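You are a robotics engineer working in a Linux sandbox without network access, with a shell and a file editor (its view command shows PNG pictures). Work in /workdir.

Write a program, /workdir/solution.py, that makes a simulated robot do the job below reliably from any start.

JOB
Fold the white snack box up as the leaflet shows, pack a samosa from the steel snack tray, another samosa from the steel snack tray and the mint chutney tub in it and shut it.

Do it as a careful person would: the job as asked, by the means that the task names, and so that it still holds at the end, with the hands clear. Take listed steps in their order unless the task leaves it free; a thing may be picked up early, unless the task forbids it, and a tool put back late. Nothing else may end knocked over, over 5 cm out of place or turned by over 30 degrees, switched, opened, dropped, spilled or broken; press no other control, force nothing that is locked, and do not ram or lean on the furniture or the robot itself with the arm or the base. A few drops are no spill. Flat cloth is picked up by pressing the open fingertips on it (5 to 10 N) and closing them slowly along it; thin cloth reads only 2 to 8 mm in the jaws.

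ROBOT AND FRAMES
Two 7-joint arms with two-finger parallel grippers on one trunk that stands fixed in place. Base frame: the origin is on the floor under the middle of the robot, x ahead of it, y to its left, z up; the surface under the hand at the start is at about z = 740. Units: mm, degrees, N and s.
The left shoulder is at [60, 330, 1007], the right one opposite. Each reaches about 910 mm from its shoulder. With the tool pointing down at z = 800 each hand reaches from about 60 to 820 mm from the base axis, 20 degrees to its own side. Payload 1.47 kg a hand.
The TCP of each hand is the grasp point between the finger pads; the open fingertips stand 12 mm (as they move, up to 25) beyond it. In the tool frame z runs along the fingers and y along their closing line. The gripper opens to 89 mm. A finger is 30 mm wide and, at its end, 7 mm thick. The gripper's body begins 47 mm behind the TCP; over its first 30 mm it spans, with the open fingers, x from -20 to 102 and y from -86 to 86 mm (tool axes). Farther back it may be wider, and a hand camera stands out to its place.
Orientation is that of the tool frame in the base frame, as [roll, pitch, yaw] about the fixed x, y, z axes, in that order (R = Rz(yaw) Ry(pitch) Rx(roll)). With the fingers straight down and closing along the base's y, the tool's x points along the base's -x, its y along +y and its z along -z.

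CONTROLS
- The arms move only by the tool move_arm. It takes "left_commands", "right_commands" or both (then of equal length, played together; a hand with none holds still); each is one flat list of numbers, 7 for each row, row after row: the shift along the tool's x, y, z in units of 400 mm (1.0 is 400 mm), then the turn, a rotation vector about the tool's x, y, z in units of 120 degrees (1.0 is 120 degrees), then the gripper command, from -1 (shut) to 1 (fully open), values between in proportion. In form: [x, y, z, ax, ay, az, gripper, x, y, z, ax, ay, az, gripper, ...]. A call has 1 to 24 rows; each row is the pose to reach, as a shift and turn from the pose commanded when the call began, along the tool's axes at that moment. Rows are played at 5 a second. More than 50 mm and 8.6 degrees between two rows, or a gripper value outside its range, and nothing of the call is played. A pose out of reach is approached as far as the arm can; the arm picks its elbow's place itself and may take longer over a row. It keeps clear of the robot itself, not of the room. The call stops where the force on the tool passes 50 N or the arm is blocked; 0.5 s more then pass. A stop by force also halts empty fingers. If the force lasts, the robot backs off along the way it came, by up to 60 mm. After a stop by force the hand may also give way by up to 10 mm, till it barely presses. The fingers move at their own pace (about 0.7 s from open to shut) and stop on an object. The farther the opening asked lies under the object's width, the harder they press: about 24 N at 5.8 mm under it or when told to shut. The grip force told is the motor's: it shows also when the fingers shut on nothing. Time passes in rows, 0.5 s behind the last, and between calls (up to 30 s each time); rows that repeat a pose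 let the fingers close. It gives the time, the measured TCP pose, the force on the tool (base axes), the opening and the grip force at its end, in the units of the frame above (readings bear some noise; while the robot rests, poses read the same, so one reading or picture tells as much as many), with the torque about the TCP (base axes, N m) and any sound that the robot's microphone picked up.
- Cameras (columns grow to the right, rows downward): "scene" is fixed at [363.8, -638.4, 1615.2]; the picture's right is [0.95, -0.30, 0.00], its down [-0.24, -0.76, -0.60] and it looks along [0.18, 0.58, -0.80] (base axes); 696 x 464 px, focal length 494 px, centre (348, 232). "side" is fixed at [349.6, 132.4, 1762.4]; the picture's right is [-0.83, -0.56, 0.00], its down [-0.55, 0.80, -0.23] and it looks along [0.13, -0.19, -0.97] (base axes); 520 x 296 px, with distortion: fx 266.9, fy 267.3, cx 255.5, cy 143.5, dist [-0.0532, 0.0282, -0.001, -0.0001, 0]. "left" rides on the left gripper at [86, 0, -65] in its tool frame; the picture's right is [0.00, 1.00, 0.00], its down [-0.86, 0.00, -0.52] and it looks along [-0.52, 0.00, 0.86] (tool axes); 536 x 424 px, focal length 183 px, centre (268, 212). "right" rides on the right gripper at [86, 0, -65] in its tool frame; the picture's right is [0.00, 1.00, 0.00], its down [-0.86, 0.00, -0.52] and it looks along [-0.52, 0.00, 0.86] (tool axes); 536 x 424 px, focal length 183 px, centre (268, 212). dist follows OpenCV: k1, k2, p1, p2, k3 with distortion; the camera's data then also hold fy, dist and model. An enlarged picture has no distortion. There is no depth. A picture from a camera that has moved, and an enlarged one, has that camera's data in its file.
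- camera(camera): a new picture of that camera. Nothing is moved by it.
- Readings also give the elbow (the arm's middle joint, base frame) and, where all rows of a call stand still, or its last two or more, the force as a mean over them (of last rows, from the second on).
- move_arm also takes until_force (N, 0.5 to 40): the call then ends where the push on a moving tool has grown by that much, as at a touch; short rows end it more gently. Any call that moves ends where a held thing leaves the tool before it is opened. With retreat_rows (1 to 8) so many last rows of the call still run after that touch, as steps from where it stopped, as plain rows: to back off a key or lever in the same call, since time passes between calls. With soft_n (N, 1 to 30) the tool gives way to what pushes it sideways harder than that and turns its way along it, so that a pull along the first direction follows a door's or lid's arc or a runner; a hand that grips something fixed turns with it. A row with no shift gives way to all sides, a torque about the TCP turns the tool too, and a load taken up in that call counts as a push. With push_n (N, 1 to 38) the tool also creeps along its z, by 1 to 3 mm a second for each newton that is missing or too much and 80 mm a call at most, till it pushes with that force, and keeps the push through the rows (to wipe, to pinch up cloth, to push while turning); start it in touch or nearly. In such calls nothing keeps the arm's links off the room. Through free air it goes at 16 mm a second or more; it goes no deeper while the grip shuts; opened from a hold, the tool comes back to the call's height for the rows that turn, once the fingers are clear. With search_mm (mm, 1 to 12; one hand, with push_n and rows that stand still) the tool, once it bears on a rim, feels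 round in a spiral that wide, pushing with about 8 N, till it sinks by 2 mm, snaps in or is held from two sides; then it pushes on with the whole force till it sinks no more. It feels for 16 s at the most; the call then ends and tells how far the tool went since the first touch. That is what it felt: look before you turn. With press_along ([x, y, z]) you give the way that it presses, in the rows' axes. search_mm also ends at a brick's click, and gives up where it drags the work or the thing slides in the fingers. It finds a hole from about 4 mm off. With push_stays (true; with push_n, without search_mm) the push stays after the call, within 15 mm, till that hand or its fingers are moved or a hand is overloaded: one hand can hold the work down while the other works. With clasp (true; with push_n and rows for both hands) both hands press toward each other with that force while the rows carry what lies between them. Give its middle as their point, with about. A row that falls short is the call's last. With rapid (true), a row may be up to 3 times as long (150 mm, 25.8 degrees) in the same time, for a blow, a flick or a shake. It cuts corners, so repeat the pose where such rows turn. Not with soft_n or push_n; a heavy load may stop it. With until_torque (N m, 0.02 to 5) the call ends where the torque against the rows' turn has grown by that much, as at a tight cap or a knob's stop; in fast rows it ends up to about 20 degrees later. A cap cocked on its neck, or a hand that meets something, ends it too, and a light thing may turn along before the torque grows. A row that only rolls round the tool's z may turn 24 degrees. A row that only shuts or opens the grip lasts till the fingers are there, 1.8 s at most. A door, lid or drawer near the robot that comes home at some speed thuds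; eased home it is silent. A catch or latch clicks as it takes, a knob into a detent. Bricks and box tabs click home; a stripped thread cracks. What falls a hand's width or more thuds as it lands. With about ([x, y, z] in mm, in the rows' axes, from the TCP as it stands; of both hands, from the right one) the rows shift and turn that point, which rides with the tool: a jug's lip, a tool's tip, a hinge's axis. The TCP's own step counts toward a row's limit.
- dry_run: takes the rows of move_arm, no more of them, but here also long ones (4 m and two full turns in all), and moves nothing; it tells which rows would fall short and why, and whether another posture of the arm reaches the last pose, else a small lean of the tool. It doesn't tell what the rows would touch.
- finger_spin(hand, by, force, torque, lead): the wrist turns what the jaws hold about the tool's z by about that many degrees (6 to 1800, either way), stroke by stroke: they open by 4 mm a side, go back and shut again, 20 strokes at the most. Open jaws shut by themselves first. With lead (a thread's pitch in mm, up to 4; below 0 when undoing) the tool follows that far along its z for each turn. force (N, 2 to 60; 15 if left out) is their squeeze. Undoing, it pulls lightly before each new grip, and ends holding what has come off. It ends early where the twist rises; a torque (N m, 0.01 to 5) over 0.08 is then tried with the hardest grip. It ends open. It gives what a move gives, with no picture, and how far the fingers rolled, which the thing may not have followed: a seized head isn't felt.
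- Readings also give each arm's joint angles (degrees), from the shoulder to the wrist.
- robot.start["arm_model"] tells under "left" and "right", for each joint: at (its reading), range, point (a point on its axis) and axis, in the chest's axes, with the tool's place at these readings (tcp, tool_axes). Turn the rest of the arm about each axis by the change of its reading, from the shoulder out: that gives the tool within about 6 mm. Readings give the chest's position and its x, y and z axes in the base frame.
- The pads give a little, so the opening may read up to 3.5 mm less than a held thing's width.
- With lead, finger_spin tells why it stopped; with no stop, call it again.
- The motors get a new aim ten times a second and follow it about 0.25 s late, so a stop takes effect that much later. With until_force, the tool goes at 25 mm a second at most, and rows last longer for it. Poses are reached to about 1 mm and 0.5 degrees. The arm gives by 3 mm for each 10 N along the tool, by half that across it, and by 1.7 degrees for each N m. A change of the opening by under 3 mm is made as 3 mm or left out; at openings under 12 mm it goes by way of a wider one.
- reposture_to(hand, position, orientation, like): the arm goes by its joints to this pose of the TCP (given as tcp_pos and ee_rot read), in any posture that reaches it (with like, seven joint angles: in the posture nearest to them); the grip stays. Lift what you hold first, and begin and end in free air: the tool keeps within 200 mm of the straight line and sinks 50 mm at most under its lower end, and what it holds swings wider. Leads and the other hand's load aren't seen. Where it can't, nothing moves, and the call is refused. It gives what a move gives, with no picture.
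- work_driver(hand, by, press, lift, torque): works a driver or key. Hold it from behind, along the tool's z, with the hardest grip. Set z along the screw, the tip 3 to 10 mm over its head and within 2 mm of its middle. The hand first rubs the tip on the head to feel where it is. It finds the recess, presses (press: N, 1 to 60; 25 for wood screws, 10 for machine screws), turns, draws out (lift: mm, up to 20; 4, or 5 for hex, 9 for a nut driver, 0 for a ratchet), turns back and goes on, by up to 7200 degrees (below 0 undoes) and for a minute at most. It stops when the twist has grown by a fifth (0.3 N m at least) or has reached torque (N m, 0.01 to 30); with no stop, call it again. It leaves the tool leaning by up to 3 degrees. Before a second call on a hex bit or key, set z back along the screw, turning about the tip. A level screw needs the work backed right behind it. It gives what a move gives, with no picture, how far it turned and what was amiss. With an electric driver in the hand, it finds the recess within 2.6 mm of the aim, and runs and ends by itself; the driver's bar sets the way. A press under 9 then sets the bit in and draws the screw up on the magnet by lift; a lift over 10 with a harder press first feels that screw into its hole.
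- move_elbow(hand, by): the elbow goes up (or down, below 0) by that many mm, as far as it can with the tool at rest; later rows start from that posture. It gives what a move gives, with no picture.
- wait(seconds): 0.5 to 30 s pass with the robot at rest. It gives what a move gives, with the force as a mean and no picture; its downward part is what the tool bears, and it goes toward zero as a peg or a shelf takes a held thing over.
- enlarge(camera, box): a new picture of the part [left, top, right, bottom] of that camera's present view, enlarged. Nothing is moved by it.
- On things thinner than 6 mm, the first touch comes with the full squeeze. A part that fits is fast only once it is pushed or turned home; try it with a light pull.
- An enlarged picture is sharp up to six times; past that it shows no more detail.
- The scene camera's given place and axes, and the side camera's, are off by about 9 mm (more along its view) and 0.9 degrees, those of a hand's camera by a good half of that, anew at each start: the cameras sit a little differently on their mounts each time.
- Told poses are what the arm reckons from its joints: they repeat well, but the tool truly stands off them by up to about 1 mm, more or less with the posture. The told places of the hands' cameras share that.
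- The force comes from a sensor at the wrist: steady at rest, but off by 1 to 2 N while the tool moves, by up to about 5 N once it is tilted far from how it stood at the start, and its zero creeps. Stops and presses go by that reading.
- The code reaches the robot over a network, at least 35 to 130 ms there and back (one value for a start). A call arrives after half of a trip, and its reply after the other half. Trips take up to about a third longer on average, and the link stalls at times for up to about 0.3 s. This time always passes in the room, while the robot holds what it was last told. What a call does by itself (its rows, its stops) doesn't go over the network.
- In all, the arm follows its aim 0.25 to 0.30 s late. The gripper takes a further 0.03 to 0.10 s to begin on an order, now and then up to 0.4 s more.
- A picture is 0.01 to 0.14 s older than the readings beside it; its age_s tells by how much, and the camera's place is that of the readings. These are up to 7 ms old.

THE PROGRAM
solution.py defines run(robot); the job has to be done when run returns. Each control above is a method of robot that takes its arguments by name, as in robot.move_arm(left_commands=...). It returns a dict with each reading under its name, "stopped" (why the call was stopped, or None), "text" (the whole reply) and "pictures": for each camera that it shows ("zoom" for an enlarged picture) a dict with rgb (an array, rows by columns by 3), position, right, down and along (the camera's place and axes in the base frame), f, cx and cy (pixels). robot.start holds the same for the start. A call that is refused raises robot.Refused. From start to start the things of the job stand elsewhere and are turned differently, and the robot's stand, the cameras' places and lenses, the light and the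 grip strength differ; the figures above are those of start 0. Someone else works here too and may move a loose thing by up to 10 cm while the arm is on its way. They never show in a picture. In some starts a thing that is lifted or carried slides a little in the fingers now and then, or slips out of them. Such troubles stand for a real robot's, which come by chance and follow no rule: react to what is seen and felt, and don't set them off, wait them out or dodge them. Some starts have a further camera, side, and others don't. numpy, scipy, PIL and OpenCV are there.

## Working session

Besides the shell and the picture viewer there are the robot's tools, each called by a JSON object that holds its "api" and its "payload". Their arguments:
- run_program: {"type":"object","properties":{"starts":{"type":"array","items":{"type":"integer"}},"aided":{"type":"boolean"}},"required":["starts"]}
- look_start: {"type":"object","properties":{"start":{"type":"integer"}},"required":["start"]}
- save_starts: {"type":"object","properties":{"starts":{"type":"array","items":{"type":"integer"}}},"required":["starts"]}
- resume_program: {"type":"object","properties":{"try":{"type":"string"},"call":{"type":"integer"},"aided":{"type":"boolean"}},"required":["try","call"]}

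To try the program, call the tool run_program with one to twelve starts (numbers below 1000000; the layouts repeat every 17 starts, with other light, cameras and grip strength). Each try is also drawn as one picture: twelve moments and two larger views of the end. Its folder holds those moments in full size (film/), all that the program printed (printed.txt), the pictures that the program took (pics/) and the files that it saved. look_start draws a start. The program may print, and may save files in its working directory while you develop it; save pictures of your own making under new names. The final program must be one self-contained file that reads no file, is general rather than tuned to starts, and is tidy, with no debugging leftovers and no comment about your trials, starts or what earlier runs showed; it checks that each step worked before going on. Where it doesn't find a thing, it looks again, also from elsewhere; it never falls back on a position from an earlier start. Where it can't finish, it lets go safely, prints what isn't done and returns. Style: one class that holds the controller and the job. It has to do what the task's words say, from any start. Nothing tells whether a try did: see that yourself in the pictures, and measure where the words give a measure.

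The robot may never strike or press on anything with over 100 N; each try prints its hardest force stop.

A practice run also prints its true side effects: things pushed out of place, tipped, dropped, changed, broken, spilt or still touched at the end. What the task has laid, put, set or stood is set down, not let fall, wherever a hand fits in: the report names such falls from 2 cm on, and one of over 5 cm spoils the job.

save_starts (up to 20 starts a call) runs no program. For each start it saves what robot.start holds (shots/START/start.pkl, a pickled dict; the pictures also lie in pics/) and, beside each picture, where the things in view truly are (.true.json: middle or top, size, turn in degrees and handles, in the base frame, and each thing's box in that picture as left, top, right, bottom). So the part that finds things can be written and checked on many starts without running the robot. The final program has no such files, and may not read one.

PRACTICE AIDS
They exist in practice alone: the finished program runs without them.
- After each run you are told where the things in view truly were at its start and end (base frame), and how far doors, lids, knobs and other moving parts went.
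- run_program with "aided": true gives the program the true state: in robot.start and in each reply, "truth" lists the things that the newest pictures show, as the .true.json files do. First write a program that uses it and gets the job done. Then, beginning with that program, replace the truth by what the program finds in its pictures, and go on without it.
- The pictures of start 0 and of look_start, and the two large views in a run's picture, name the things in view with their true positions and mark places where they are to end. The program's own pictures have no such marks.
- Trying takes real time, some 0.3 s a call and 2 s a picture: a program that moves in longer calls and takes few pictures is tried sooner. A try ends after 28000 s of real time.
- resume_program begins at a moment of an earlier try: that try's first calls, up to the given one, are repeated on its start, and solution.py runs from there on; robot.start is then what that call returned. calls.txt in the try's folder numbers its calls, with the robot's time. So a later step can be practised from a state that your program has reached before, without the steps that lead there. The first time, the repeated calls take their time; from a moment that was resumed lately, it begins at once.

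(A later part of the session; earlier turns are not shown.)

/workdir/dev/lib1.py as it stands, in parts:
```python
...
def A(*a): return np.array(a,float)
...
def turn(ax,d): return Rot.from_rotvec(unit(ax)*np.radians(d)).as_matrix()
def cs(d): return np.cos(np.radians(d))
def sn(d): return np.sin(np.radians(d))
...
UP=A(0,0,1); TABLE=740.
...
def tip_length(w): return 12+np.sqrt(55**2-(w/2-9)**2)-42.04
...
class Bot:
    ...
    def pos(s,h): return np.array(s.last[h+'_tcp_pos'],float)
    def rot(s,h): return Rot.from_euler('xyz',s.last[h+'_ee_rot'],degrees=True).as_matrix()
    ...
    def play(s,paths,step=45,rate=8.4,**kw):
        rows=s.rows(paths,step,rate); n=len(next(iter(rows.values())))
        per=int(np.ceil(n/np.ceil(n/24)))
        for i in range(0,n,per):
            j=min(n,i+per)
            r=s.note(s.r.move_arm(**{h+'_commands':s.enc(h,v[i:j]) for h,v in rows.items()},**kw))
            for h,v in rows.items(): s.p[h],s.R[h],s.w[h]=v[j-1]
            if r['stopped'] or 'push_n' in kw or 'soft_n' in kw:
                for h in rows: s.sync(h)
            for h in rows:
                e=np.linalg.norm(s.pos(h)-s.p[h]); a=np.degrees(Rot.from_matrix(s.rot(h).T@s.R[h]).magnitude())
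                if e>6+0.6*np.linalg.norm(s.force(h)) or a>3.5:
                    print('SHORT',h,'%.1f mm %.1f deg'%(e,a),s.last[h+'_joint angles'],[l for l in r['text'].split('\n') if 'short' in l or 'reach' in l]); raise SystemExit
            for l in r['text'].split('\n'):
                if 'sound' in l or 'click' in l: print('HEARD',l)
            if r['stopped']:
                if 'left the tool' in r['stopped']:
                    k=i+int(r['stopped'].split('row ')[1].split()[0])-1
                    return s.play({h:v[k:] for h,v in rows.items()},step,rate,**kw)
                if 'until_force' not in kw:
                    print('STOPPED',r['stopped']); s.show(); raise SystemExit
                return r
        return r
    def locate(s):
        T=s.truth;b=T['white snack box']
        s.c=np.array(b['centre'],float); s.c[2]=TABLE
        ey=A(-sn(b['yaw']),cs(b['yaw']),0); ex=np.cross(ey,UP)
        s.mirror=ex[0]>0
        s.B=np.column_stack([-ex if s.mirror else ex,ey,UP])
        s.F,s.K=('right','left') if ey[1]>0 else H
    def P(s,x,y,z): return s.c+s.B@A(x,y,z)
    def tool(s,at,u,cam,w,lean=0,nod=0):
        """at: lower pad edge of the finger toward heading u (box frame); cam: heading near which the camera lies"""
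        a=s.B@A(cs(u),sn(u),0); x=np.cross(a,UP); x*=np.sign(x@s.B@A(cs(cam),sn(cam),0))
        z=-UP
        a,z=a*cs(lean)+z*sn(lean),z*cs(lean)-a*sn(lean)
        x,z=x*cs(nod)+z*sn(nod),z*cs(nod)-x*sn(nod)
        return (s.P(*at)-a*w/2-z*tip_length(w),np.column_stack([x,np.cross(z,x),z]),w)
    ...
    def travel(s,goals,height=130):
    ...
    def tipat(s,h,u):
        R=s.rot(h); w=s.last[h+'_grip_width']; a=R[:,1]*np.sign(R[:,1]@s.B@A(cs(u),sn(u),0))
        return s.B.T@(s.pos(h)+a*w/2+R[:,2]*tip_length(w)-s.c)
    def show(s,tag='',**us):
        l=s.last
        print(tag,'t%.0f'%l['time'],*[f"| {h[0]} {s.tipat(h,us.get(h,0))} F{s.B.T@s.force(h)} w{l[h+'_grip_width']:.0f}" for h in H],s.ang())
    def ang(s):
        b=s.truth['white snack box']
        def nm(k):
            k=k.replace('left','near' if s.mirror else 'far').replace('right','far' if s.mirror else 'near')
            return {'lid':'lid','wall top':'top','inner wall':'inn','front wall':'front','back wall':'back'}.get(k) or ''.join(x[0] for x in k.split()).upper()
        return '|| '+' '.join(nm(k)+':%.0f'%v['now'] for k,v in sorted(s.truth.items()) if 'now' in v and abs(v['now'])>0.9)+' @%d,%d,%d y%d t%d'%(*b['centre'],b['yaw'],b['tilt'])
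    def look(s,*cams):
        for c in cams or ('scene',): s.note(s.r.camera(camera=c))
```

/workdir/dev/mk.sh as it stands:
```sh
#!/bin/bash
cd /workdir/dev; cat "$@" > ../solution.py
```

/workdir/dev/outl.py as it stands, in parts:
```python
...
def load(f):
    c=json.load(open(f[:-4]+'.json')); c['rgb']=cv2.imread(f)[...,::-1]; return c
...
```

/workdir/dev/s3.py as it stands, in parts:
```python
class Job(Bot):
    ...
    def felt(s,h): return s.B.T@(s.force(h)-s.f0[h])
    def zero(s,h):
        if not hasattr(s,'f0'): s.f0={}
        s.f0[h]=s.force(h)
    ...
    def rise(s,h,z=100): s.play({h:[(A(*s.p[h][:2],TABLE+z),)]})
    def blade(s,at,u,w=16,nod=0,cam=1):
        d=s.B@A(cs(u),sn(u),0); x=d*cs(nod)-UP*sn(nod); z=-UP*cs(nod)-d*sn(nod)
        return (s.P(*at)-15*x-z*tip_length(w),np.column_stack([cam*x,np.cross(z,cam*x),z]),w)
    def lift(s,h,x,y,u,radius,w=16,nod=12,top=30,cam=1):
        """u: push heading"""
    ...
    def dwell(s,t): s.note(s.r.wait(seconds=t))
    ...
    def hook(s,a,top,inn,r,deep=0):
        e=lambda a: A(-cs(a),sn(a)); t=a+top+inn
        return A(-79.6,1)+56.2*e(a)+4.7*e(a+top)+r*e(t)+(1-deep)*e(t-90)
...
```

{"api": "resume_program", "payload": {"try": "048_start8", "call": 109, "aided": true}}

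```text
start 8: the program ran to its end; ended at 267 s after 17 calls; force stops 0; side effects: snack box is still touched; snack box inner is still touched; picture: runs/049_start8/film.png
truly, at the start (base frame, mm): white snack box middle [407.0, -139.0, 741.0], turned 172.0 degrees; samosa middle [629.0, 284.0, 754.0], turned -180.0 degrees; white snack box inside top [407.0, -140.0, 742.0], turned 172.0 degrees; samosa middle [623.0, 200.0, 754.0], turned -130.0 degrees; mint chutney tub middle [605.0, 114.0, 756.0], turned 172.0 degrees; white snack box left side middle [530.0, -155.0, 741.0], turned to 0.0 degrees (shut 90.0, open 0.0); white snack box left back ear middle [516.0, -261.0, 741.0], turned to 0.0 degrees (shut 90.0, open 0.0); white snack box left front ear middle [544.0, -50.0, 741.0], turned to -0.0 degrees (shut 90.0, open 0.0); white snack box back wall middle [393.0, -245.0, 741.0], turned to -0.0 degrees (shut 90.0, open 0.0); white snack box left lid wing middle [492.0, -368.0, 741.0], turned to 0.0 degrees (shut 90.0, open 0.0); snack box leaflet middle [807.0, -105.0, 873.0], turned -90.0 degrees; white snack box front wall middle [422.0, -32.0, 741.0], turned to -0.0 degrees (shut 90.0, open 0.0); white snack box lid middle [379.0, -348.0, 741.0], turned to 0.0 degrees (shut 90.0, open 0.0); white snack box wall top middle [426.0, -2.0, 741.0], turned to -0.0 degrees (shut 90.0, open 0.0); steel snack tray middle [617.0, 203.0, 746.0], turned 172.0 degrees; white snack box inner wall middle [430.0, 28.0, 741.0], turned to -0.0 degrees (shut 90.0, open 0.0)
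truly, at the end (base frame, mm): white snack box middle [408.0, -140.0, 741.0], turned 171.0 degrees; samosa middle [629.0, 284.0, 754.0], turned -180.0 degrees; white snack box inside top [408.0, -141.0, 742.0], turned 171.0 degrees; samosa middle [623.0, 200.0, 754.0], turned -130.0 degrees; mint chutney tub middle [605.0, 114.0, 756.0], turned 172.0 degrees; white snack box inner wall middle [422.0, -49.0, 802.0], turned to 78.7 degrees (shut 90.0, open 0.0); white snack box back wall middle [391.0, -247.0, 741.0], turned to 0.2 degrees (shut 90.0, open 0.0); white snack box wall top middle [426.0, -26.0, 787.0], turned to 23.1 degrees (shut 90.0, open 0.0); white snack box left back ear middle [461.0, -228.0, 768.0], turned to 88.3 degrees (shut 90.0, open 0.0); white snack box right back ear middle [330.0, -207.0, 768.0], turned to 88.4 degrees (shut 90.0, open 0.0); white snack box front wall middle [423.0, -44.0, 763.0], turned to 50.5 degrees (shut 90.0, open 0.0); white snack box right front ear middle [355.0, -53.0, 768.0], turned to 88.9 degrees (shut 90.0, open 0.0); white snack box left front ear middle [485.0, -74.0, 768.0], turned to 88.7 degrees (shut 90.0, open 0.0); white snack box left side middle [502.0, -155.0, 769.0], turned to 90.6 degrees (shut 90.0, open 0.0); white snack box right side middle [314.0, -126.0, 769.0], turned to 91.4 degrees (shut 90.0, open 0.0); white snack box lid middle [375.0, -349.0, 741.0], turned to -0.2 degrees (shut 90.0, open 0.0)
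truly, parts that move: white snack box left side turns from 90 (shut) to 0 (open) degrees: 0 at the start, 0 to 91.5 on the way, 90.6 at the end; white snack box left back ear turns from 90 (shut) to 0 (open) degrees: 0 at the start, 0 to 88.4 on the way, 88.3 at the end; white snack box left front ear turns from 90 (shut) to 0 (open) degrees: -0 at the start, -0 to 143 on the way, 88.7 at the end; white snack box back wall turns from 90 (shut) to 0 (open) degrees: -0 at the start, -0 to 0.2 on the way, 0.2 at the end; white snack box left lid wing turns from 90 (shut) to 0 (open) degrees: 0 at the start, 0 to 0 on the way, 0 at the end; white snack box front wall turns from 90 (shut) to 0 (open) degrees: -0 at the start, -0.2 to 90.5 on the way, 50.5 at the end; white snack box lid turns from 90 (shut) to 0 (open) degrees: 0 at the start, -0.2 to 0 on the way, -0.2 at the end; white snack box wall top turns from 90 (shut) to 0 (open) degrees: -0 at the start, -0.6 to 52.7 on the way, 23.1 at the end
go t241 | l [  0.2 -92.3  79.6] F[-0.   0.1  0.1] w30 | r [22.9 55.1  1.9] F[ 0.9  2.2 24.3] w48 || front:51 inn:78 FBE:88 FFE:88 FS:90 NBE:88 NFE:89 NS:91 top:26 @407,-140,741 y171 t0
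touch [ 0.1 -0.2  0.1] || front:51 inn:79 FBE:88 FFE:88 FS:90 NBE:88 NFE:89 NS:91 top:25 @407,-140,741 y171 t0
[ -0.1 -38.3  48.3] 61.64584845415671
60 [ 0.6 -0.5  1.2] || front:54 inn:80 FBE:88 FFE:88 FS:90 NBE:88 NFE:89 NS:91 top:26 @407,-140,741 y171 t0
70 [0.2 0.7 0.8] || front:54 inn:82 FBE:88 FFE:88 FS:90 NBE:88 NFE:89 NS:91 top:26 @407,-140,741 y171 t0
80 [0.1 1.  1.2] || front:55 inn:86 FBE:88 FFE:88 FS:90 NBE:88 NFE:89 NS:91 top:26 @407,-140,741 y171 t0
88 [0.1 1.3 1.4] || front:55 inn:87 FBE:88 FFE:88 FS:90 NBE:88 NFE:89 NS:91 top:27 @407,-140,741 y171 t0
92 [0.1 1.6 1.4] || front:56 inn:88 FBE:88 FFE:88 FS:90 NBE:88 NFE:89 NS:91 top:27 @407,-140,741 y171 t0
12 [ 4.2 -1.6 12.2] [ -0.8 -76.4  59. ] || front:57 inn:90 FBE:88 FFE:98 FS:90 NBE:88 NFE:97 NS:91 top:27 @407,-140,741 y171 t0
20 [ 7.6 -3.6 19.9] [ -1.  -75.1  58.4] || front:59 inn:92 FBE:88 FFE:112 FS:90 NBE:88 NFE:111 NS:91 top:25 @407,-140,741 y171 t0
28 [10.1 -4.4 28.1] [ -1.2 -72.2  57.5] || front:62 inn:94 FBE:88 FFE:133 FS:91 NBE:88 NFE:132 NS:91 top:22 @407,-140,741 y171 t0
35 [13.3 -6.4 35.3] [ -1.2 -70.9  57. ] || front:63 inn:94 FBE:88 FFE:141 FS:91 NBE:88 NFE:138 NS:92 top:22 @407,-140,741 y171 t0
|| front:64 inn:94 FBE:88 FFE:143 FS:92 NBE:88 NFE:140 NS:92 top:22 @408,-140,741 y171 t0
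SHORT left 20.4 mm 1.0 deg [64.9, 22.2, -18.3, 111.4, 9.0, 47.6, 123.1] []
```

```bash
cd /workdir; cat > dev/e16.py <<'E'
def press(b,h,a0=51,force=30):
    def at(a,rad,nod,dy=0):
        p,R,w=b.blade((0,0,0),90,0,-nod,-1)
        return (b.P(0,-79.6-rad*cs(a)+dy,1+rad*sn(a))-R[:,2]*tip_length(0),R,0)
    nod=lambda a: max(0,(90-a))
    tip=lambda: b.B.T@(b.pos(h)+b.rot(h)[:,2]*tip_length(0)-b.P(0,-79.6,1))
    b.travel({h:at(a0,75,nod(a0))},height=100); b.play({h:[at(a0,64,nod(a0))]},step=3); b.zero(h)
    b.play({h:[(None,)]*7},push_n=8); print('touch',b.felt(h),b.ang())
    q=tip(); rad=np.hypot(q[1],q[2]); print(q,rad)
    for a in (60,70,80,88,92):
        b.play({h:[at(a,rad-2.5,nod(a))]},step=3); print(a,b.felt(h),b.ang())
    if b.truth['front wall']['now']<85: return
    for f,dy in ((12,1),(20,2),(28,3),(35,4)):
        b.play({h:[(b.p[h]+b.B@A(0,1,0),)]*8},push_n=f,push_stays=True); print(f,b.felt(h),tip(),b.ang())
    b.dwell(3); b.look(b.K); print(b.ang())
    b.rise(h,120); b.show('free')
def run(robot):
    b=Job(robot); F,K=b.F,b.K
    b.play({K:[(None,)]*4},push_n=24,push_stays=True); b.look(F,'scene'); b.locate(); b.show('go')
    press(b,F); b.look(F,K,'scene')
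E
cd dev; sh mk.sh lib1.py s3.py e16.py
```

```text
(no output)
```

{"api": "resume_program", "payload": {"try": "048_start8", "call": 109, "aided": true}}

```text
start 8: the program ran to its end; ended at 269 s after 18 calls; force stops 0; side effects: snack box is still touched; picture: runs/050_start8/film.png
truly, at the start (base frame, mm): white snack box middle [407.0, -139.0, 741.0], turned 172.0 degrees; samosa middle [629.0, 284.0, 754.0], turned -180.0 degrees; white snack box inside top [407.0, -140.0, 742.0], turned 172.0 degrees; samosa middle [623.0, 200.0, 754.0], turned -130.0 degrees; mint chutney tub middle [605.0, 114.0, 756.0], turned 172.0 degrees; white snack box left side middle [530.0, -155.0, 741.0], turned to 0.0 degrees (shut 90.0, open 0.0); white snack box left back ear middle [516.0, -261.0, 741.0], turned to 0.0 degrees (shut 90.0, open 0.0); white snack box left front ear middle [544.0, -50.0, 741.0], turned to -0.0 degrees (shut 90.0, open 0.0); white snack box back wall middle [393.0, -245.0, 741.0], turned to -0.0 degrees (shut 90.0, open 0.0); white snack box left lid wing middle [492.0, -368.0, 741.0], turned to 0.0 degrees (shut 90.0, open 0.0); snack box leaflet middle [807.0, -105.0, 873.0], turned -90.0 degrees; white snack box front wall middle [422.0, -32.0, 741.0], turned to -0.0 degrees (shut 90.0, open 0.0); white snack box lid middle [379.0, -348.0, 741.0], turned to 0.0 degrees (shut 90.0, open 0.0); white snack box wall top middle [426.0, -2.0, 741.0], turned to -0.0 degrees (shut 90.0, open 0.0); steel snack tray middle [617.0, 203.0, 746.0], turned 172.0 degrees; white snack box inner wall middle [430.0, 28.0, 741.0], turned to -0.0 degrees (shut 90.0, open 0.0)
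truly, at the end (base frame, mm): white snack box middle [408.0, -141.0, 741.0], turned 171.0 degrees; samosa middle [629.0, 284.0, 754.0], turned -180.0 degrees; white snack box inside top [407.0, -142.0, 742.0], turned 171.0 degrees; samosa middle [623.0, 200.0, 754.0], turned -130.0 degrees; mint chutney tub middle [605.0, 114.0, 756.0], turned 172.0 degrees; white snack box inner wall middle [421.0, -55.0, 797.0], turned to 68.3 degrees (shut 90.0, open 0.0); white snack box back wall middle [391.0, -247.0, 741.0], turned to 0.2 degrees (shut 90.0, open 0.0); white snack box wall top middle [425.0, -28.0, 788.0], turned to 45.8 degrees (shut 90.0, open 0.0); white snack box left back ear middle [461.0, -228.0, 769.0], turned to 88.3 degrees (shut 90.0, open 0.0); white snack box right back ear middle [330.0, -208.0, 768.0], turned to 88.4 degrees (shut 90.0, open 0.0); white snack box front wall middle [423.0, -45.0, 763.0], turned to 52.1 degrees (shut 90.0, open 0.0); white snack box left front ear middle [486.0, -74.0, 769.0], turned to 88.4 degrees (shut 90.0, open 0.0); white snack box right front ear middle [354.0, -54.0, 768.0], turned to 88.6 degrees (shut 90.0, open 0.0); white snack box left side middle [503.0, -156.0, 769.0], turned to 89.9 degrees (shut 90.0, open 0.0); white snack box right side middle [313.0, -126.0, 769.0], turned to 90.6 degrees (shut 90.0, open 0.0); white snack box lid middle [375.0, -350.0, 741.0], turned to -0.2 degrees (shut 90.0, open 0.0)
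truly, parts that move: white snack box left side turns from 90 (shut) to 0 (open) degrees: 0 at the start, 0 to 90.3 on the way, 89.9 at the end; white snack box left back ear turns from 90 (shut) to 0 (open) degrees: 0 at the start, 0 to 88.3 on the way, 88.3 at the end; white snack box left front ear turns from 90 (shut) to 0 (open) degrees: -0 at the start, -0 to 93 on the way, 88.4 at the end; white snack box back wall turns from 90 (shut) to 0 (open) degrees: -0 at the start, -0 to 0.2 on the way, 0.2 at the end; white snack box left lid wing turns from 90 (shut) to 0 (open) degrees: 0 at the start, 0 to 0 on the way, 0 at the end; white snack box front wall turns from 90 (shut) to 0 (open) degrees: -0 at the start, -0 to 90.6 on the way, 52.1 at the end; white snack box lid turns from 90 (shut) to 0 (open) degrees: 0 at the start, -0.2 to 0 on the way, -0.2 at the end; white snack box wall top turns from 90 (shut) to 0 (open) degrees: -0 at the start, -0 to 90.3 on the way, 45.8 at the end
go t241 | l [  0.2 -92.3  79.6] F[-0.   0.1  0.1] w30 | r [22.9 55.1  1.9] F[ 0.9  2.2 24.3] w48 || front:51 inn:78 FBE:88 FFE:88 FS:90 NBE:88 NS:91 top:26 @407,-140,741 y171 t0
touch [ 3.1 -4.1  5.7] || front:51 inn:78 FBE:88 FFE:88 FS:90 NBE:88 NS:91 top:33 @407,-140,741 y171 t0
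[ -0.6 -38.   47.5] 60.834225382640255
60 [ 3.5 -4.6 10.3] || front:61 inn:78 FBE:88 FFE:88 FS:90 NBE:88 NS:91 top:35 @407,-140,741 y171 t0
70 [ 1.8 -2.  10.2] || front:71 inn:78 FBE:88 FFE:89 FS:90 NBE:88 NS:91 top:35 @407,-140,741 y171 t0
80 [0.7 0.3 9. ] || front:82 inn:78 FBE:88 FFE:89 FS:90 NBE:88 NS:91 top:35 @407,-140,741 y171 t0
88 [-0.1  1.5  9.2] || front:90 inn:78 FBE:88 FFE:90 FS:90 NBE:88 NS:91 top:35 @407,-140,741 y171 t0
92 [ 1.4 -2.5 10.7] || front:90 inn:78 FBE:88 FFE:90 FS:90 NBE:88 NS:91 top:39 @407,-140,741 y171 t0
12 [ 2.8 -4.  14.8] [-1.8  2.7 59.9] || front:91 inn:78 FBE:88 FFE:93 FS:90 NBE:88 NS:91 top:47 @407,-140,741 y171 t0
20 [ 5.7 -6.3 21.6] [-1.7  4.5 57.1] || front:91 inn:76 FBE:88 FFE:92 FS:90 NBE:88 NS:91 top:88 @407,-140,741 y171 t0
28 [ 9.2 -9.  29.6] [-1.9  4.6 57. ] || front:91 inn:76 FBE:88 FFE:92 FS:90 NBE:88 NS:91 top:90 @407,-140,741 y171 t0
35 [ 12.2 -12.7  37.3] [-2.3  5.2 56.9] || front:91 inn:75 FBE:88 FFE:92 FS:90 NBE:88 NS:91 top:90 @407,-140,741 y171 t0
|| front:91 inn:75 FBE:88 FFE:92 FS:90 NBE:88 NS:91 top:90 @408,-141,741 y171 t0
SHORT left 17.6 mm 0.2 deg [64.8, 22.2, -18.4, 110.8, 9.4, 48.4, 122.4] []
```

```bash
cd /workdir; tail -4 runs/050_start8/calls.txt; cat > dev/e17.py <<'E'
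def roll2(b,h,r=32):
    def at(y,z,w,lean=-15): return b.tool((0,y,z),90,180,w,lean)
    def pose(a,top,inn):
        t=a+top+inn; y,z=b.hook(a,top,inn,r)-A(6,1.5)*np.interp(t,[185,200],[1,0])
        lean=np.interp(t,[210,260],[-20,0])
        yo=-79.6-56.2*cs(a)-np.interp(t,[160,195],[18,1.5])
        return at(y,z,40 if t<120 else max(0,(y-yo)/cs(lean)),lean)
    b.travel({h:pose(50,45,50)},height=100); b.zero(h)
    prev=A(50,45,50); print('touch',b.felt(h),b.ang())
    for q in ((65,48,58),(80,50,60),(88,54,62),(90,60,65),(90,70,70),(90,80,75),(90,85,82)):
        b.play({h:[pose(*(prev+(q-prev)*f)) for f in (.25,.5,.75,1)]},step=4); prev=A(*q); print(q,b.felt(h),b.last[h+'_grip_force'],b.ang())
        if np.linalg.norm(b.felt(h))>25: return
    b.play({h:[at(-77,24,0,0)]*3},step=3); print('pinch',b.felt(h),b.last[h+'_grip_force'],b.last[h+'_grip_width'],b.ang())
    for f in (8,14,20,26):
        b.play({h:[(None,)]*4},push_n=f,push_stays=True); print(f,b.felt(h),b.tipat(h,90),b.ang())
    b.play({h:[at(-62,24,30,0)]*2+[at(-62,80,30,0)]},step=10); b.show('free')
def run(robot):
    b=Job(robot); F,K=b.F,b.K
    b.play({K:[(None,)]*4},push_n=24,push_stays=True); b.look(F,'scene'); b.locate(); b.show('go')
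    roll2(b,F); b.look(F,K,'scene')
E
cd dev; sh mk.sh lib1.py s3.py e17.py; grep -c . ../runs/050_start8/calls.txt
```

```text
124 263.9 s move_arm
125 267.5 s wait
126 267.6 s camera
127 269.2 s move_arm
127
```

{"api": "resume_program", "payload": {"try": "050_start8", "call": 127, "aided": true}}

```text
start 8: the program ran to its end; ended at 286 s after 14 calls; force stops 0; side effects: snack box is still touched; snack box front is still touched; snack box inner is still touched; picture: runs/051_start8/film.png
truly, at the start (base frame, mm): white snack box middle [407.0, -139.0, 741.0], turned 172.0 degrees; samosa middle [629.0, 284.0, 754.0], turned -180.0 degrees; white snack box inside top [407.0, -140.0, 742.0], turned 172.0 degrees; samosa middle [623.0, 200.0, 754.0], turned -130.0 degrees; mint chutney tub middle [605.0, 114.0, 756.0], turned 172.0 degrees; white snack box left side middle [530.0, -155.0, 741.0], turned to 0.0 degrees (shut 90.0, open 0.0); white snack box left back ear middle [516.0, -261.0, 741.0], turned to 0.0 degrees (shut 90.0, open 0.0); white snack box left front ear middle [544.0, -50.0, 741.0], turned to -0.0 degrees (shut 90.0, open 0.0); white snack box back wall middle [393.0, -245.0, 741.0], turned to -0.0 degrees (shut 90.0, open 0.0); white snack box left lid wing middle [492.0, -368.0, 741.0], turned to 0.0 degrees (shut 90.0, open 0.0); snack box leaflet middle [807.0, -105.0, 873.0], turned -90.0 degrees; white snack box front wall middle [422.0, -32.0, 741.0], turned to -0.0 degrees (shut 90.0, open 0.0); white snack box lid middle [379.0, -348.0, 741.0], turned to 0.0 degrees (shut 90.0, open 0.0); white snack box wall top middle [426.0, -2.0, 741.0], turned to -0.0 degrees (shut 90.0, open 0.0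); steel snack tray middle [617.0, 203.0, 746.0], turned 172.0 degrees; white snack box inner wall middle [430.0, 28.0, 741.0], turned to -0.0 degrees (shut 90.0, open 0.0)
truly, at the end (base frame, mm): white snack box middle [408.0, -141.0, 741.0], turned 171.0 degrees; samosa middle [629.0, 284.0, 754.0], turned -180.0 degrees; white snack box inside top [408.0, -142.0, 742.0], turned 171.0 degrees; samosa middle [623.0, 200.0, 754.0], turned -130.0 degrees; mint chutney tub middle [605.0, 114.0, 756.0], turned 172.0 degrees; white snack box wall top middle [420.0, -62.0, 799.0], turned to -1.3 degrees (shut 90.0, open 0.0); white snack box inner wall middle [416.0, -88.0, 794.0], turned to 108.0 degrees (shut 90.0, open 0.0); white snack box front wall middle [420.0, -62.0, 769.0], turned to 89.6 degrees (shut 90.0, open 0.0); white snack box back wall middle [391.0, -247.0, 741.0], turned to 0.3 degrees (shut 90.0, open 0.0); white snack box left back ear middle [461.0, -228.0, 768.0], turned to 88.3 degrees (shut 90.0, open 0.0); white snack box right back ear middle [330.0, -207.0, 768.0], turned to 88.4 degrees (shut 90.0, open 0.0); white snack box right front ear middle [354.0, -54.0, 768.0], turned to 89.6 degrees (shut 90.0, open 0.0); white snack box left front ear middle [486.0, -88.0, 768.0], turned to 117.2 degrees (shut 90.0, open 0.0); white snack box left side middle [502.0, -156.0, 769.0], turned to 91.6 degrees (shut 90.0, open 0.0); white snack box right side middle [313.0, -126.0, 769.0], turned to 90.6 degrees (shut 90.0, open 0.0); white snack box lid middle [375.0, -350.0, 741.0], turned to -0.2 degrees (shut 90.0, open 0.0)
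truly, parts that move: white snack box left side turns from 90 (shut) to 0 (open) degrees: 0 at the start, 0 to 91.6 on the way, 91.6 at the end; white snack box left back ear turns from 90 (shut) to 0 (open) degrees: 0 at the start, 0 to 88.3 on the way, 88.3 at the end; white snack box left front ear turns from 90 (shut) to 0 (open) degrees: -0 at the start, -0 to 117.3 on the way, 117.2 at the end; white snack box back wall turns from 90 (shut) to 0 (open) degrees: -0 at the start, -0 to 0.3 on the way, 0.3 at the end; white snack box left lid wing turns from 90 (shut) to 0 (open) degrees: 0 at the start, 0 to 0 on the way, 0 at the end; white snack box front wall turns from 90 (shut) to 0 (open) degrees: -0 at the start, -0 to 90.6 on the way, 89.6 at the end; white snack box lid turns from 90 (shut) to 0 (open) degrees: 0 at the start, -0.2 to 0 on the way, -0.2 at the end; white snack box wall top turns from 90 (shut) to 0 (open) degrees: -0 at the start, -1.3 to 90.3 on the way, -1.3 at the end
go t271 | l [  0.6 -73.5  78.3] F[ 0.  -0.2  0.3] w0 | r [23.8 54.9  1.8] F[ 0.5  3.3 24.1] w48 || front:52 inn:68 FBE:88 FFE:88 FS:90 NBE:88 NS:91 top:46 @408,-141,741 y171 t0
touch [0. 0. 0.] || front:52 inn:68 FBE:88 FFE:88 FS:90 NBE:88 NS:91 top:46 @408,-141,741 y171 t0
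(65, 48, 58) [-0.2 -0.  -0.1] 0.0 || front:52 inn:68 FBE:88 FFE:88 FS:90 NBE:88 NS:91 top:46 @408,-141,741 y171 t0
(80, 50, 60) [-0.6 -1.   2.4] 0.7 || front:74 inn:70 FBE:88 FFE:105 FS:92 NBE:88 NS:91 top:43 @408,-141,741 y171 t0
(88, 54, 62) [ 4.1 -5.  10.9] 4.8 || front:84 inn:71 FBE:88 FFE:115 FS:92 NBE:88 NS:91 top:38 @408,-141,741 y171 t0
(90, 60, 65) [ 5.6 -6.1 16.6] 9.3 || front:86 inn:82 FBE:88 FFE:117 FS:92 NBE:88 NS:91 top:26 @408,-141,741 y171 t0
(90, 70, 70) [ 9.4 -4.9 25.4] 24.6 || front:90 inn:108 FBE:88 FFE:117 FS:92 NBE:88 NS:91 top:-1 @408,-141,741 y171 t0
```

```bash
cd /workdir; cat > dev/e18.py <<'E'
def run(robot):
    b=Job(robot); F,K=b.F,b.K; h=F
    b.w[F]=0
    b.play({K:[(None,)]*4},push_n=24,push_stays=True); b.look('scene'); b.show('go'); b.zero(h)
    def at(y,z,w,lean=-15): return b.tool((0,y,z),90,180,w,lean)
    for f in (10,20,30,38):
        b.play({h:[(None,)]*5},push_n=f,push_stays=True); print(f,b.felt(h),b.tipat(h,90),b.last[h+'_grip_force'],b.last[h+'_grip_width'],b.ang())
    b.play({h:[(None,)]*5},push_n=20,push_stays=True); print(b.felt(h),b.tipat(h,90),b.ang())
    piv=b.P(0,-80.6,57); p0,R0=b.p[h],b.R[h]
    for l in (4,8,12,16,20):
        Q=turn(np.cross(UP,b.B[:,1]),l)
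        b.play({h:[(piv+Q@(p0-piv)-A(0,0,6),Q@R0,0)]},step=2,rate=2); print(l,b.felt(h),b.tipat(h,90),b.last[h+'_grip_force'],b.last[h+'_grip_width'],b.ang())
    b.play({h:[(None,None,50)]*3}); b.rise(h,110); b.show('free'); b.look(F,K,'scene')
E
cd dev; sh mk.sh lib1.py s3.py e18.py
```

```text
(no output)
```

{"api": "resume_program", "payload": {"try": "048_start8", "call": 108, "aided": true}}

```text
start 8: the program ran to its end; ended at 250 s after 11 calls; force stops 0; side effects: snack box is still touched; snack box front is still touched; snack box inner is still touched; picture: runs/052_start8/film.png
truly, at the start (base frame, mm): white snack box middle [407.0, -139.0, 741.0], turned 172.0 degrees; samosa middle [629.0, 284.0, 754.0], turned -180.0 degrees; white snack box inside top [407.0, -140.0, 742.0], turned 172.0 degrees; samosa middle [623.0, 200.0, 754.0], turned -130.0 degrees; mint chutney tub middle [605.0, 114.0, 756.0], turned 172.0 degrees; white snack box left side middle [530.0, -155.0, 741.0], turned to 0.0 degrees (shut 90.0, open 0.0); white snack box left back ear middle [516.0, -261.0, 741.0], turned to 0.0 degrees (shut 90.0, open 0.0); white snack box left front ear middle [544.0, -50.0, 741.0], turned to -0.0 degrees (shut 90.0, open 0.0); white snack box back wall middle [393.0, -245.0, 741.0], turned to -0.0 degrees (shut 90.0, open 0.0); white snack box left lid wing middle [492.0, -368.0, 741.0], turned to 0.0 degrees (shut 90.0, open 0.0); snack box leaflet middle [807.0, -105.0, 873.0], turned -90.0 degrees; white snack box front wall middle [422.0, -32.0, 741.0], turned to -0.0 degrees (shut 90.0, open 0.0); white snack box lid middle [379.0, -348.0, 741.0], turned to 0.0 degrees (shut 90.0, open 0.0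); white snack box wall top middle [426.0, -2.0, 741.0], turned to -0.0 degrees (shut 90.0, open 0.0); steel snack tray middle [617.0, 203.0, 746.0], turned 172.0 degrees; white snack box inner wall middle [430.0, 28.0, 741.0], turned to -0.0 degrees (shut 90.0, open 0.0)
truly, at the end (base frame, mm): white snack box middle [407.0, -140.0, 741.0], turned 171.0 degrees; samosa middle [629.0, 284.0, 754.0], turned -180.0 degrees; white snack box inside top [407.0, -141.0, 742.0], turned 171.0 degrees; samosa middle [623.0, 200.0, 754.0], turned -130.0 degrees; mint chutney tub middle [605.0, 114.0, 756.0], turned 172.0 degrees; white snack box inner wall middle [419.0, -66.0, 772.0], turned to 120.6 degrees (shut 90.0, open 0.0); white snack box front wall middle [419.0, -62.0, 769.0], turned to 90.4 degrees (shut 90.0, open 0.0); white snack box wall top middle [419.0, -64.0, 798.0], turned to 59.1 degrees (shut 90.0, open 0.0); white snack box back wall middle [391.0, -247.0, 741.0], turned to 0.3 degrees (shut 90.0, open 0.0); white snack box left front ear middle [485.0, -74.0, 768.0], turned to 90.0 degrees (shut 90.0, open 0.0); white snack box left back ear middle [461.0, -228.0, 768.0], turned to 88.3 degrees (shut 90.0, open 0.0); white snack box right front ear middle [354.0, -54.0, 768.0], turned to 90.0 degrees (shut 90.0, open 0.0); white snack box right back ear middle [330.0, -207.0, 768.0], turned to 88.5 degrees (shut 90.0, open 0.0); white snack box left side middle [502.0, -155.0, 769.0], turned to 90.5 degrees (shut 90.0, open 0.0); white snack box right side middle [313.0, -126.0, 769.0], turned to 91.1 degrees (shut 90.0, open 0.0); white snack box lid middle [375.0, -349.0, 741.0], turned to -0.2 degrees (shut 90.0, open 0.0)
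truly, parts that move: white snack box left side turns from 90 (shut) to 0 (open) degrees: 0 at the start, 0 to 90.5 on the way, 90.5 at the end; white snack box left back ear turns from 90 (shut) to 0 (open) degrees: 0 at the start, 0 to 88.4 on the way, 88.3 at the end; white snack box left front ear turns from 90 (shut) to 0 (open) degrees: -0 at the start, -0 to 90.1 on the way, 90 at the end; white snack box back wall turns from 90 (shut) to 0 (open) degrees: -0 at the start, -0 to 0.3 on the way, 0.3 at the end; white snack box left lid wing turns from 90 (shut) to 0 (open) degrees: 0 at the start, 0 to 0 on the way, 0 at the end; white snack box front wall turns from 90 (shut) to 0 (open) degrees: -0 at the start, -0.2 to 90.5 on the way, 90.4 at the end; white snack box lid turns from 90 (shut) to 0 (open) degrees: 0 at the start, -0.2 to 0 on the way, -0.2 at the end; white snack box wall top turns from 90 (shut) to 0 (open) degrees: -0 at the start, -0.6 to 59.1 on the way, 59.1 at the end
go t237 | l [  0.3 -80.2  24.9] F[2.5 0.4 4.7] w6 | r [22.8 54.9  1.8] F[ 0.9  2.3 24. ] w48 || front:90 inn:126 FBE:88 FFE:90 FS:90 NBE:88 NFE:90 NS:91 top:54 @407,-140,741 y171 t0
10 [ 0.6 -1.1  4. ] [  0.1 -74.2  24.8] 17.7 5.9 || front:90 inn:126 FBE:88 FFE:90 FS:90 NBE:88 NFE:90 NS:91 top:54 @407,-140,741 y171 t0
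20 [ 5.7 -5.2 15.7] [  0.  -74.2  24.7] 17.7 5.9 || front:90 inn:125 FBE:88 FFE:90 FS:90 NBE:88 NFE:90 NS:91 top:54 @407,-140,741 y171 t0
30 [ 6.6 -6.5 21.5] [ -1.6 -74.   21.2] 17.6 6.2 || front:90 inn:124 FBE:88 FFE:90 FS:90 NBE:88 NFE:90 NS:91 top:55 @407,-140,741 y171 t0
38 [ 4.1 -6.8 23.7] [ -5.1 -73.9   9.9] 18.4 6.2 || front:90 inn:124 FBE:88 FFE:90 FS:90 NBE:88 NFE:90 NS:91 top:56 @407,-140,741 y171 t0
[-0.9 -4.1 13.9] [ -5.4 -74.1   8.9] || front:90 inn:124 FBE:88 FFE:90 FS:90 NBE:88 NFE:90 NS:91 top:56 @407,-140,741 y171 t0
4 [ 3.7 -5.6 24.3] [ -5.4 -74.    8.4] 19.5 7.0 || front:90 inn:124 FBE:88 FFE:90 FS:90 NBE:88 NFE:90 NS:91 top:56 @407,-140,741 y171 t0
8 [ 1.1 -2.2 21.4] [ -5.4 -73.4   7.3] 26.1 10.1 || front:90 inn:123 FBE:88 FFE:90 FS:90 NBE:88 NFE:90 NS:91 top:57 @407,-140,741 y171 t0
12 [-1.4  0.9 19.6] [ -5.4 -73.3   6.1] 26.7 12.9 || front:90 inn:122 FBE:88 FFE:90 FS:90 NBE:88 NFE:90 NS:91 top:58 @407,-140,741 y171 t0
SHORT left 9.2 mm 5.3 deg [60.0, 33.2, -10.9, 105.3, -3.3, 48.4, 44.0] []
```

```bash
cd /workdir; cat > dev/e18.py <<'E'
def run(robot):
    b=Job(robot); F,K=b.F,b.K; h=F
    b.w[F]=0
    b.play({K:[(None,)]*4},push_n=24,push_stays=True); b.look('scene'); b.show('go')
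    def at(x,z,w,nod): return b.tool((x,-77.3+w/2,z),90,180,w,0,-nod)
    st=lambda t: print(t,b.felt(h),b.tipat(h,90),b.last[h+'_grip_force'],b.last[h+'_grip_width'],b.ang())
    b.zero(h)
    b.play({h:[at(0,24,12,0)]*3}); st('open')
    b.play({h:[at(0,30,12,42)]}); st('nod'); b.zero(h)
    down=[float(v) for v in b.R[h].T@-UP]
    b.play({h:[at(0,12,12,42)]},step=2,until_force=4); st('touch')
    for f in (8,16,24,30):
        b.play({h:[(None,)]*6},push_n=f,push_stays=True,press_along=down); st(f)
    b.look(K,'scene')
    b.play({h:[(None,None,0)]*5},push_n=30,push_stays=True,press_along=down); st('pinch')
    b.play({h:[(None,None,0)]*5},push_n=36,push_stays=True,press_along=down); st('pinch')
    b.play({h:[(b.p[h]+A(0,0,10),None,30)]*3}); b.rise(h,110); b.show('free'); b.look(F,K,'scene')
E
cd dev; sed -i "s/if e>6+0.6\*np.linalg.norm(s.force(h)) or a>3.5:/if (e>6+0.6*np.linalg.norm(s.force(h)) or a>3.5) and ('short' in r['text'] or e>25):/" lib1.py; sh mk.sh lib1.py s3.py e18.py
```

```text
(no output)
```

{"api": "resume_program", "payload": {"try": "048_start8", "call": 108, "aided": true}}

```text
start 8: the program ran to its end; ended at 256 s after 18 calls; force stops 0; side effects: snack box is still touched; picture: runs/053_start8/film.png
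truly, at the start (base frame, mm): white snack box middle [407.0, -139.0, 741.0], turned 172.0 degrees; samosa middle [629.0, 284.0, 754.0], turned -180.0 degrees; white snack box inside top [407.0, -140.0, 742.0], turned 172.0 degrees; samosa middle [623.0, 200.0, 754.0], turned -130.0 degrees; mint chutney tub middle [605.0, 114.0, 756.0], turned 172.0 degrees; white snack box left side middle [530.0, -155.0, 741.0], turned to 0.0 degrees (shut 90.0, open 0.0); white snack box left back ear middle [516.0, -261.0, 741.0], turned to 0.0 degrees (shut 90.0, open 0.0); white snack box left front ear middle [544.0, -50.0, 741.0], turned to -0.0 degrees (shut 90.0, open 0.0); white snack box back wall middle [393.0, -245.0, 741.0], turned to -0.0 degrees (shut 90.0, open 0.0); white snack box left lid wing middle [492.0, -368.0, 741.0], turned to 0.0 degrees (shut 90.0, open 0.0); snack box leaflet middle [807.0, -105.0, 873.0], turned -90.0 degrees; white snack box front wall middle [422.0, -32.0, 741.0], turned to -0.0 degrees (shut 90.0, open 0.0); white snack box lid middle [379.0, -348.0, 741.0], turned to 0.0 degrees (shut 90.0, open 0.0); white snack box wall top middle [426.0, -2.0, 741.0], turned to -0.0 degrees (shut 90.0, open 0.0); steel snack tray middle [617.0, 203.0, 746.0], turned 172.0 degrees; white snack box inner wall middle [430.0, 28.0, 741.0], turned to -0.0 degrees (shut 90.0, open 0.0)
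truly, at the end (base frame, mm): white snack box middle [407.0, -140.0, 741.0], turned 171.0 degrees; samosa middle [629.0, 284.0, 754.0], turned -180.0 degrees; white snack box inside top [407.0, -141.0, 742.0], turned 171.0 degrees; samosa middle [623.0, 200.0, 754.0], turned -130.0 degrees; mint chutney tub middle [605.0, 114.0, 756.0], turned 172.0 degrees; white snack box wall top middle [419.0, -64.0, 797.0], turned to 88.1 degrees (shut 90.0, open 0.0); white snack box back wall middle [391.0, -247.0, 741.0], turned to 0.2 degrees (shut 90.0, open 0.0); white snack box inner wall middle [419.0, -66.0, 770.0], turned to 91.2 degrees (shut 90.0, open 0.0); white snack box front wall middle [420.0, -61.0, 769.0], turned to 89.5 degrees (shut 90.0, open 0.0); white snack box left back ear middle [461.0, -228.0, 768.0], turned to 88.3 degrees (shut 90.0, open 0.0); white snack box right back ear middle [330.0, -207.0, 768.0], turned to 88.5 degrees (shut 90.0, open 0.0); white snack box left side middle [502.0, -155.0, 769.0], turned to 90.5 degrees (shut 90.0, open 0.0); white snack box right side middle [313.0, -125.0, 769.0], turned to 91.0 degrees (shut 90.0, open 0.0); white snack box lid middle [375.0, -349.0, 741.0], turned to -0.2 degrees (shut 90.0, open 0.0); white snack box left lid wing middle [487.0, -371.0, 741.0], turned to 0.0 degrees (shut 90.0, open 0.0); white snack box right lid wing middle [261.0, -335.0, 741.0], turned to 0.0 degrees (shut 90.0, open 0.0)
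truly, parts that move: white snack box left side turns from 90 (shut) to 0 (open) degrees: 0 at the start, 0 to 90.5 on the way, 90.5 at the end; white snack box left back ear turns from 90 (shut) to 0 (open) degrees: 0 at the start, 0 to 88.3 on the way, 88.3 at the end; white snack box left front ear turns from 90 (shut) to 0 (open) degrees: -0 at the start, -0 to 90 on the way, 89.6 at the end; white snack box back wall turns from 90 (shut) to 0 (open) degrees: -0 at the start, -0 to 0.2 on the way, 0.2 at the end; white snack box left lid wing turns from 90 (shut) to 0 (open) degrees: 0 at the start, 0 to 0 on the way, 0 at the end; white snack box front wall turns from 90 (shut) to 0 (open) degrees: -0 at the start, -0 to 90.5 on the way, 89.5 at the end; white snack box lid turns from 90 (shut) to 0 (open) degrees: 0 at the start, -0.2 to 0 on the way, -0.2 at the end; white snack box wall top turns from 90 (shut) to 0 (open) degrees: -0 at the start, -0 to 89.4 on the way, 88.1 at the end
go t237 | l [  0.3 -80.2  24.9] F[2.5 0.4 4.7] w6 | r [22.8 54.9  1.8] F[ 0.9  2.3 24. ] w48 || front:90 inn:126 FBE:88 FFE:90 FS:90 NBE:88 NS:91 top:54 @407,-140,741 y171 t0
open [-1.7  1.  -4.8] [ -0.2 -70.3  22.6] 1.2 12.5 || front:90 inn:128 FBE:88 FFE:90 FS:90 NBE:88 NS:91 top:45 @407,-140,741 y171 t0
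nod [-2.4 -1.6 -2.5] [ -0.7 -69.8  29.4] 1.1 12.5 || front:90 inn:129 FBE:88 FFE:90 FS:90 NBE:88 NS:91 top:43 @407,-140,741 y171 t0
touch [-1.  -0.5  0.2] [ -0.2 -70.6  19.4] 1.0 12.5 || front:90 inn:128 FBE:88 FFE:90 FS:90 NBE:88 NS:91 top:47 @407,-140,741 y171 t0
8 [ 0.4 -1.7  5.5] [ -0.2 -70.5  19. ] 0.1 12.5 || front:90 inn:128 FBE:88 FFE:90 FS:90 NBE:88 NS:91 top:47 @407,-140,741 y171 t0
16 [ 2.1 -1.5 12.8] [  0.2 -69.8  17.9] 0.4 12.5 || front:90 inn:118 FBE:88 FFE:90 FS:90 NBE:88 NS:91 top:56 @407,-140,741 y171 t0
24 [ 4.6 -2.5 21.8] [  0.  -68.9  15.9] 0.1 12.5 || front:90 inn:101 FBE:88 FFE:90 FS:90 NBE:88 NS:91 top:74 @407,-140,741 y171 t0
30 [ 6.1 -4.  26.9] [  0.  -68.7  15.6] 0.0 12.5 || front:90 inn:101 FBE:88 FFE:90 FS:90 NBE:88 NS:91 top:74 @407,-140,741 y171 t0
pinch [ 7.5 -4.6 34.4] [  0.1 -74.1  15.2] 27.7 6.2 || front:90 inn:101 FBE:88 FFE:90 FS:90 NBE:88 NS:91 top:79 @407,-140,741 y171 t0
HEARD heard: click, click
pinch [ 9.2 -4.6 40.7] [ -0.5 -74.2  14.7] 27.9 6.2 || front:90 inn:92 FBE:88 FFE:90 FS:90 NBE:88 NS:91 top:89 @407,-140,741 y171 t0
free t255 | l [  1.8 -61.   76.5] F[-0.4 -2.7  1.6] w30 | r [22.8 54.9  1.8] F[ 0.8  2.2 24. ] w48 || front:90 inn:91 FBE:88 FFE:90 FS:90 NBE:88 NS:91 top:88 @407,-140,741 y171 t0
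```

```bash
cd /workdir; tail -3 runs/053_start8/calls.txt; cat > dev/e19.py <<'E'
def holdlid(b,h,y=152,nod=20,w=50,force=30):
    at=lambda z: b.tool((w/2,y+15*cs(nod),z+15*sn(nod)),0,-90,w,0,nod)
    b.travel({h:at(4)},height=110); b.zero(h)
    b.play({h:[(None,)]*8},push_n=force,push_stays=True,soft_n=1.5,press_along=[float(v) for v in b.R[h].T@-UP]); b.show('hold')
def crease(b,h,x,y,u,L,cam=1,force=12):
    d=A(cs(u),sn(u),0)
    i=b.lift(h,x-L*d[0],y-L*d[1],u,L,cam=cam)
    at=lambda s,z: b.blade((x-s*d[0],y-s*d[1],z),u,cam=cam)
    b.play({h:[at(L+2,2)]},step=8)
    b.play({h:[at(-i+.5+L*cs(a),L*sn(a)-12) for a in range(15,61,5)]},step=3); print('60',b.felt(h),b.ang())
    b.play({h:[at(14,L*.64),at(0,L*.6),at(-22,L*.52),at(-33,22)]},step=7); print('over',b.felt(h),b.ang())
    for f in (4,8,force):
        b.play({h:[(None,)]*6},push_n=f,push_stays=True); print(f,b.felt(h),b.tipat(h,u),b.ang())
    b.dwell(3)
    b.play({h:[at(-33,22),at(-22,L*.52),at(-6,L*.62),at(29,L+10)]},step=15); print('free',b.ang())
def run(robot):
    b=Job(robot); F,K=b.F,b.K
    b.rise(K,120); b.travel({K:b.tool((0,300,110),0,90,40)}); b.look(K,'scene'); b.locate()
    holdlid(b,F)
    crease(b,K,0,287,-90,54,-1); b.look(K); b.locate()
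    crease(b,K,-92.5,250,0,49.5); b.look(K); b.locate()
    crease(b,K,92.5,250,180,49.5); b.look(K,F,'scene'); b.locate()
E
cd dev; sed -i "s/'lid':'lid',/'lid':'lid','lid flap':'flap',/" lib1.py; sh mk.sh lib1.py s3.py e19.py; python - <<'E'
import json,glob
for s in (0,3,8,12):
  for f in glob.glob(f'/workdir/shots/{s}/pics/*.true.json'):
    T=json.load(open(f))['things']
    b=[t for t in T if t['name']=='white snack box']
    for t in T:
        if 'flap' in t['name'] and b: print(s,t,b[0])
E
```

```text
124 255.4 s camera
125 255.5 s camera
126 255.6 s camera
```

{"api": "resume_program", "payload": {"try": "053_start8", "call": 126, "aided": true}}

```text
start 8: the program ran to its end; ended at 269 s after 9 calls; force stops 1, the hardest at 50 N; side effects: snack box lid is still touched; picture: runs/054_start8/film.png
truly, at the start (base frame, mm): white snack box middle [407.0, -139.0, 741.0], turned 172.0 degrees; samosa middle [629.0, 284.0, 754.0], turned -180.0 degrees; white snack box inside top [407.0, -140.0, 742.0], turned 172.0 degrees; samosa middle [623.0, 200.0, 754.0], turned -130.0 degrees; mint chutney tub middle [605.0, 114.0, 756.0], turned 172.0 degrees; white snack box left side middle [530.0, -155.0, 741.0], turned to 0.0 degrees (shut 90.0, open 0.0); white snack box left back ear middle [516.0, -261.0, 741.0], turned to 0.0 degrees (shut 90.0, open 0.0); white snack box left front ear middle [544.0, -50.0, 741.0], turned to -0.0 degrees (shut 90.0, open 0.0); white snack box back wall middle [393.0, -245.0, 741.0], turned to -0.0 degrees (shut 90.0, open 0.0); white snack box left lid wing middle [492.0, -368.0, 741.0], turned to 0.0 degrees (shut 90.0, open 0.0); snack box leaflet middle [807.0, -105.0, 873.0],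 turned -90.0 degrees; white snack box front wall middle [422.0, -32.0, 741.0], turned to -0.0 degrees (shut 90.0, open 0.0); white snack box lid middle [379.0, -348.0, 741.0], turned to 0.0 degrees (shut 90.0, open 0.0); white snack box wall top middle [426.0, -2.0, 741.0], turned to -0.0 degrees (shut 90.0, open 0.0); steel snack tray middle [617.0, 203.0, 746.0], turned 172.0 degrees; white snack box inner wall middle [430.0, 28.0, 741.0], turned to -0.0 degrees (shut 90.0, open 0.0)
truly, at the end (base frame, mm): white snack box middle [408.0, -144.0, 741.0], turned 171.0 degrees; samosa middle [629.0, 284.0, 754.0], turned -180.0 degrees; white snack box inside top [408.0, -145.0, 742.0], turned 171.0 degrees; samosa middle [623.0, 200.0, 754.0], turned -130.0 degrees; mint chutney tub middle [605.0, 114.0, 756.0], turned 172.0 degrees; white snack box lid flap middle [361.0, -452.0, 741.0], turned to 0.0 degrees (shut 90.0, open 0.0); white snack box back wall middle [392.0, -250.0, 741.0], turned to -0.0 degrees (shut 90.0, open 0.0); white snack box lid middle [376.0, -353.0, 741.0], turned to 0.0 degrees (shut 90.0, open 0.0); white snack box left back ear middle [462.0, -231.0, 769.0], turned to 88.2 degrees (shut 90.0, open 0.0); white snack box right back ear middle [331.0, -211.0, 768.0], turned to 88.4 degrees (shut 90.0, open 0.0); white snack box left lid wing middle [489.0, -374.0, 741.0], turned to 0.4 degrees (shut 90.0, open 0.0); white snack box right lid wing middle [262.0, -340.0, 741.0], turned to 0.5 degrees (shut 90.0, open 0.0); white snack box left side middle [503.0, -158.0, 769.0], turned to 90.4 degrees (shut 90.0, open 0.0); white snack box right side middle [313.0, -130.0, 769.0], turned to 91.0 degrees (shut 90.0, open 0.0); white snack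 box inner wall middle [419.0, -70.0, 770.0], turned to 91.2 degrees (shut 90.0, open 0.0); white snack box wall top middle [420.0, -67.0, 797.0], turned to 88.1 degrees (shut 90.0, open 0.0)
truly, parts that move: white snack box left side turns from 90 (shut) to 0 (open) degrees: 0 at the start, 0 to 90.5 on the way, 90.4 at the end; white snack box left back ear turns from 90 (shut) to 0 (open) degrees: 0 at the start, 0 to 88.3 on the way, 88.2 at the end; white snack box left front ear turns from 90 (shut) to 0 (open) degrees: -0 at the start, -0 to 90 on the way, 89.6 at the end; white snack box back wall turns from 90 (shut) to 0 (open) degrees: -0 at the start, -0.1 to 0.2 on the way, -0 at the end; white snack box left lid wing turns from 90 (shut) to 0 (open) degrees: 0 at the start, 0 to 0.4 on the way, 0.4 at the end; white snack box front wall turns from 90 (shut) to 0 (open) degrees: -0 at the start, -0 to 90.5 on the way, 89.5 at the end; white snack box lid turns from 90 (shut) to 0 (open) degrees: 0 at the start, -0.2 to 0.1 on the way, 0 at the end; white snack box wall top turns from 90 (shut) to 0 (open) degrees: -0 at the start, -0 to 89.4 on the way, 88.1 at the end
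hold t268 | l [ 23.  169.2   6.9] F[ 0.9 -2.6 28.2] w53 | r [  3.1 300.3 100.8] F[0.2 0.4 0. ] w40 || front:90 inn:91 FBE:88 FFE:90 FS:90 NBE:88 NS:91 top:88 @408,-144,741 y171 t0
STOPPED stopped in row 5 (right hand): the force on the tool passed its limit at 50 N (the readings are from after the stop); the commanded pose is now the measured one
 t269 | l [ 20.8 169.2   7.7] F[ 0.5 -2.   1.6] w50 | r [ 11.4 363.6   3.9] F[0.2 0.2 0.3] w16 || front:90 inn:91 FBE:88 FFE:90 FS:90 NBE:88 NS:91 top:88 @408,-144,741 y171 t0
```

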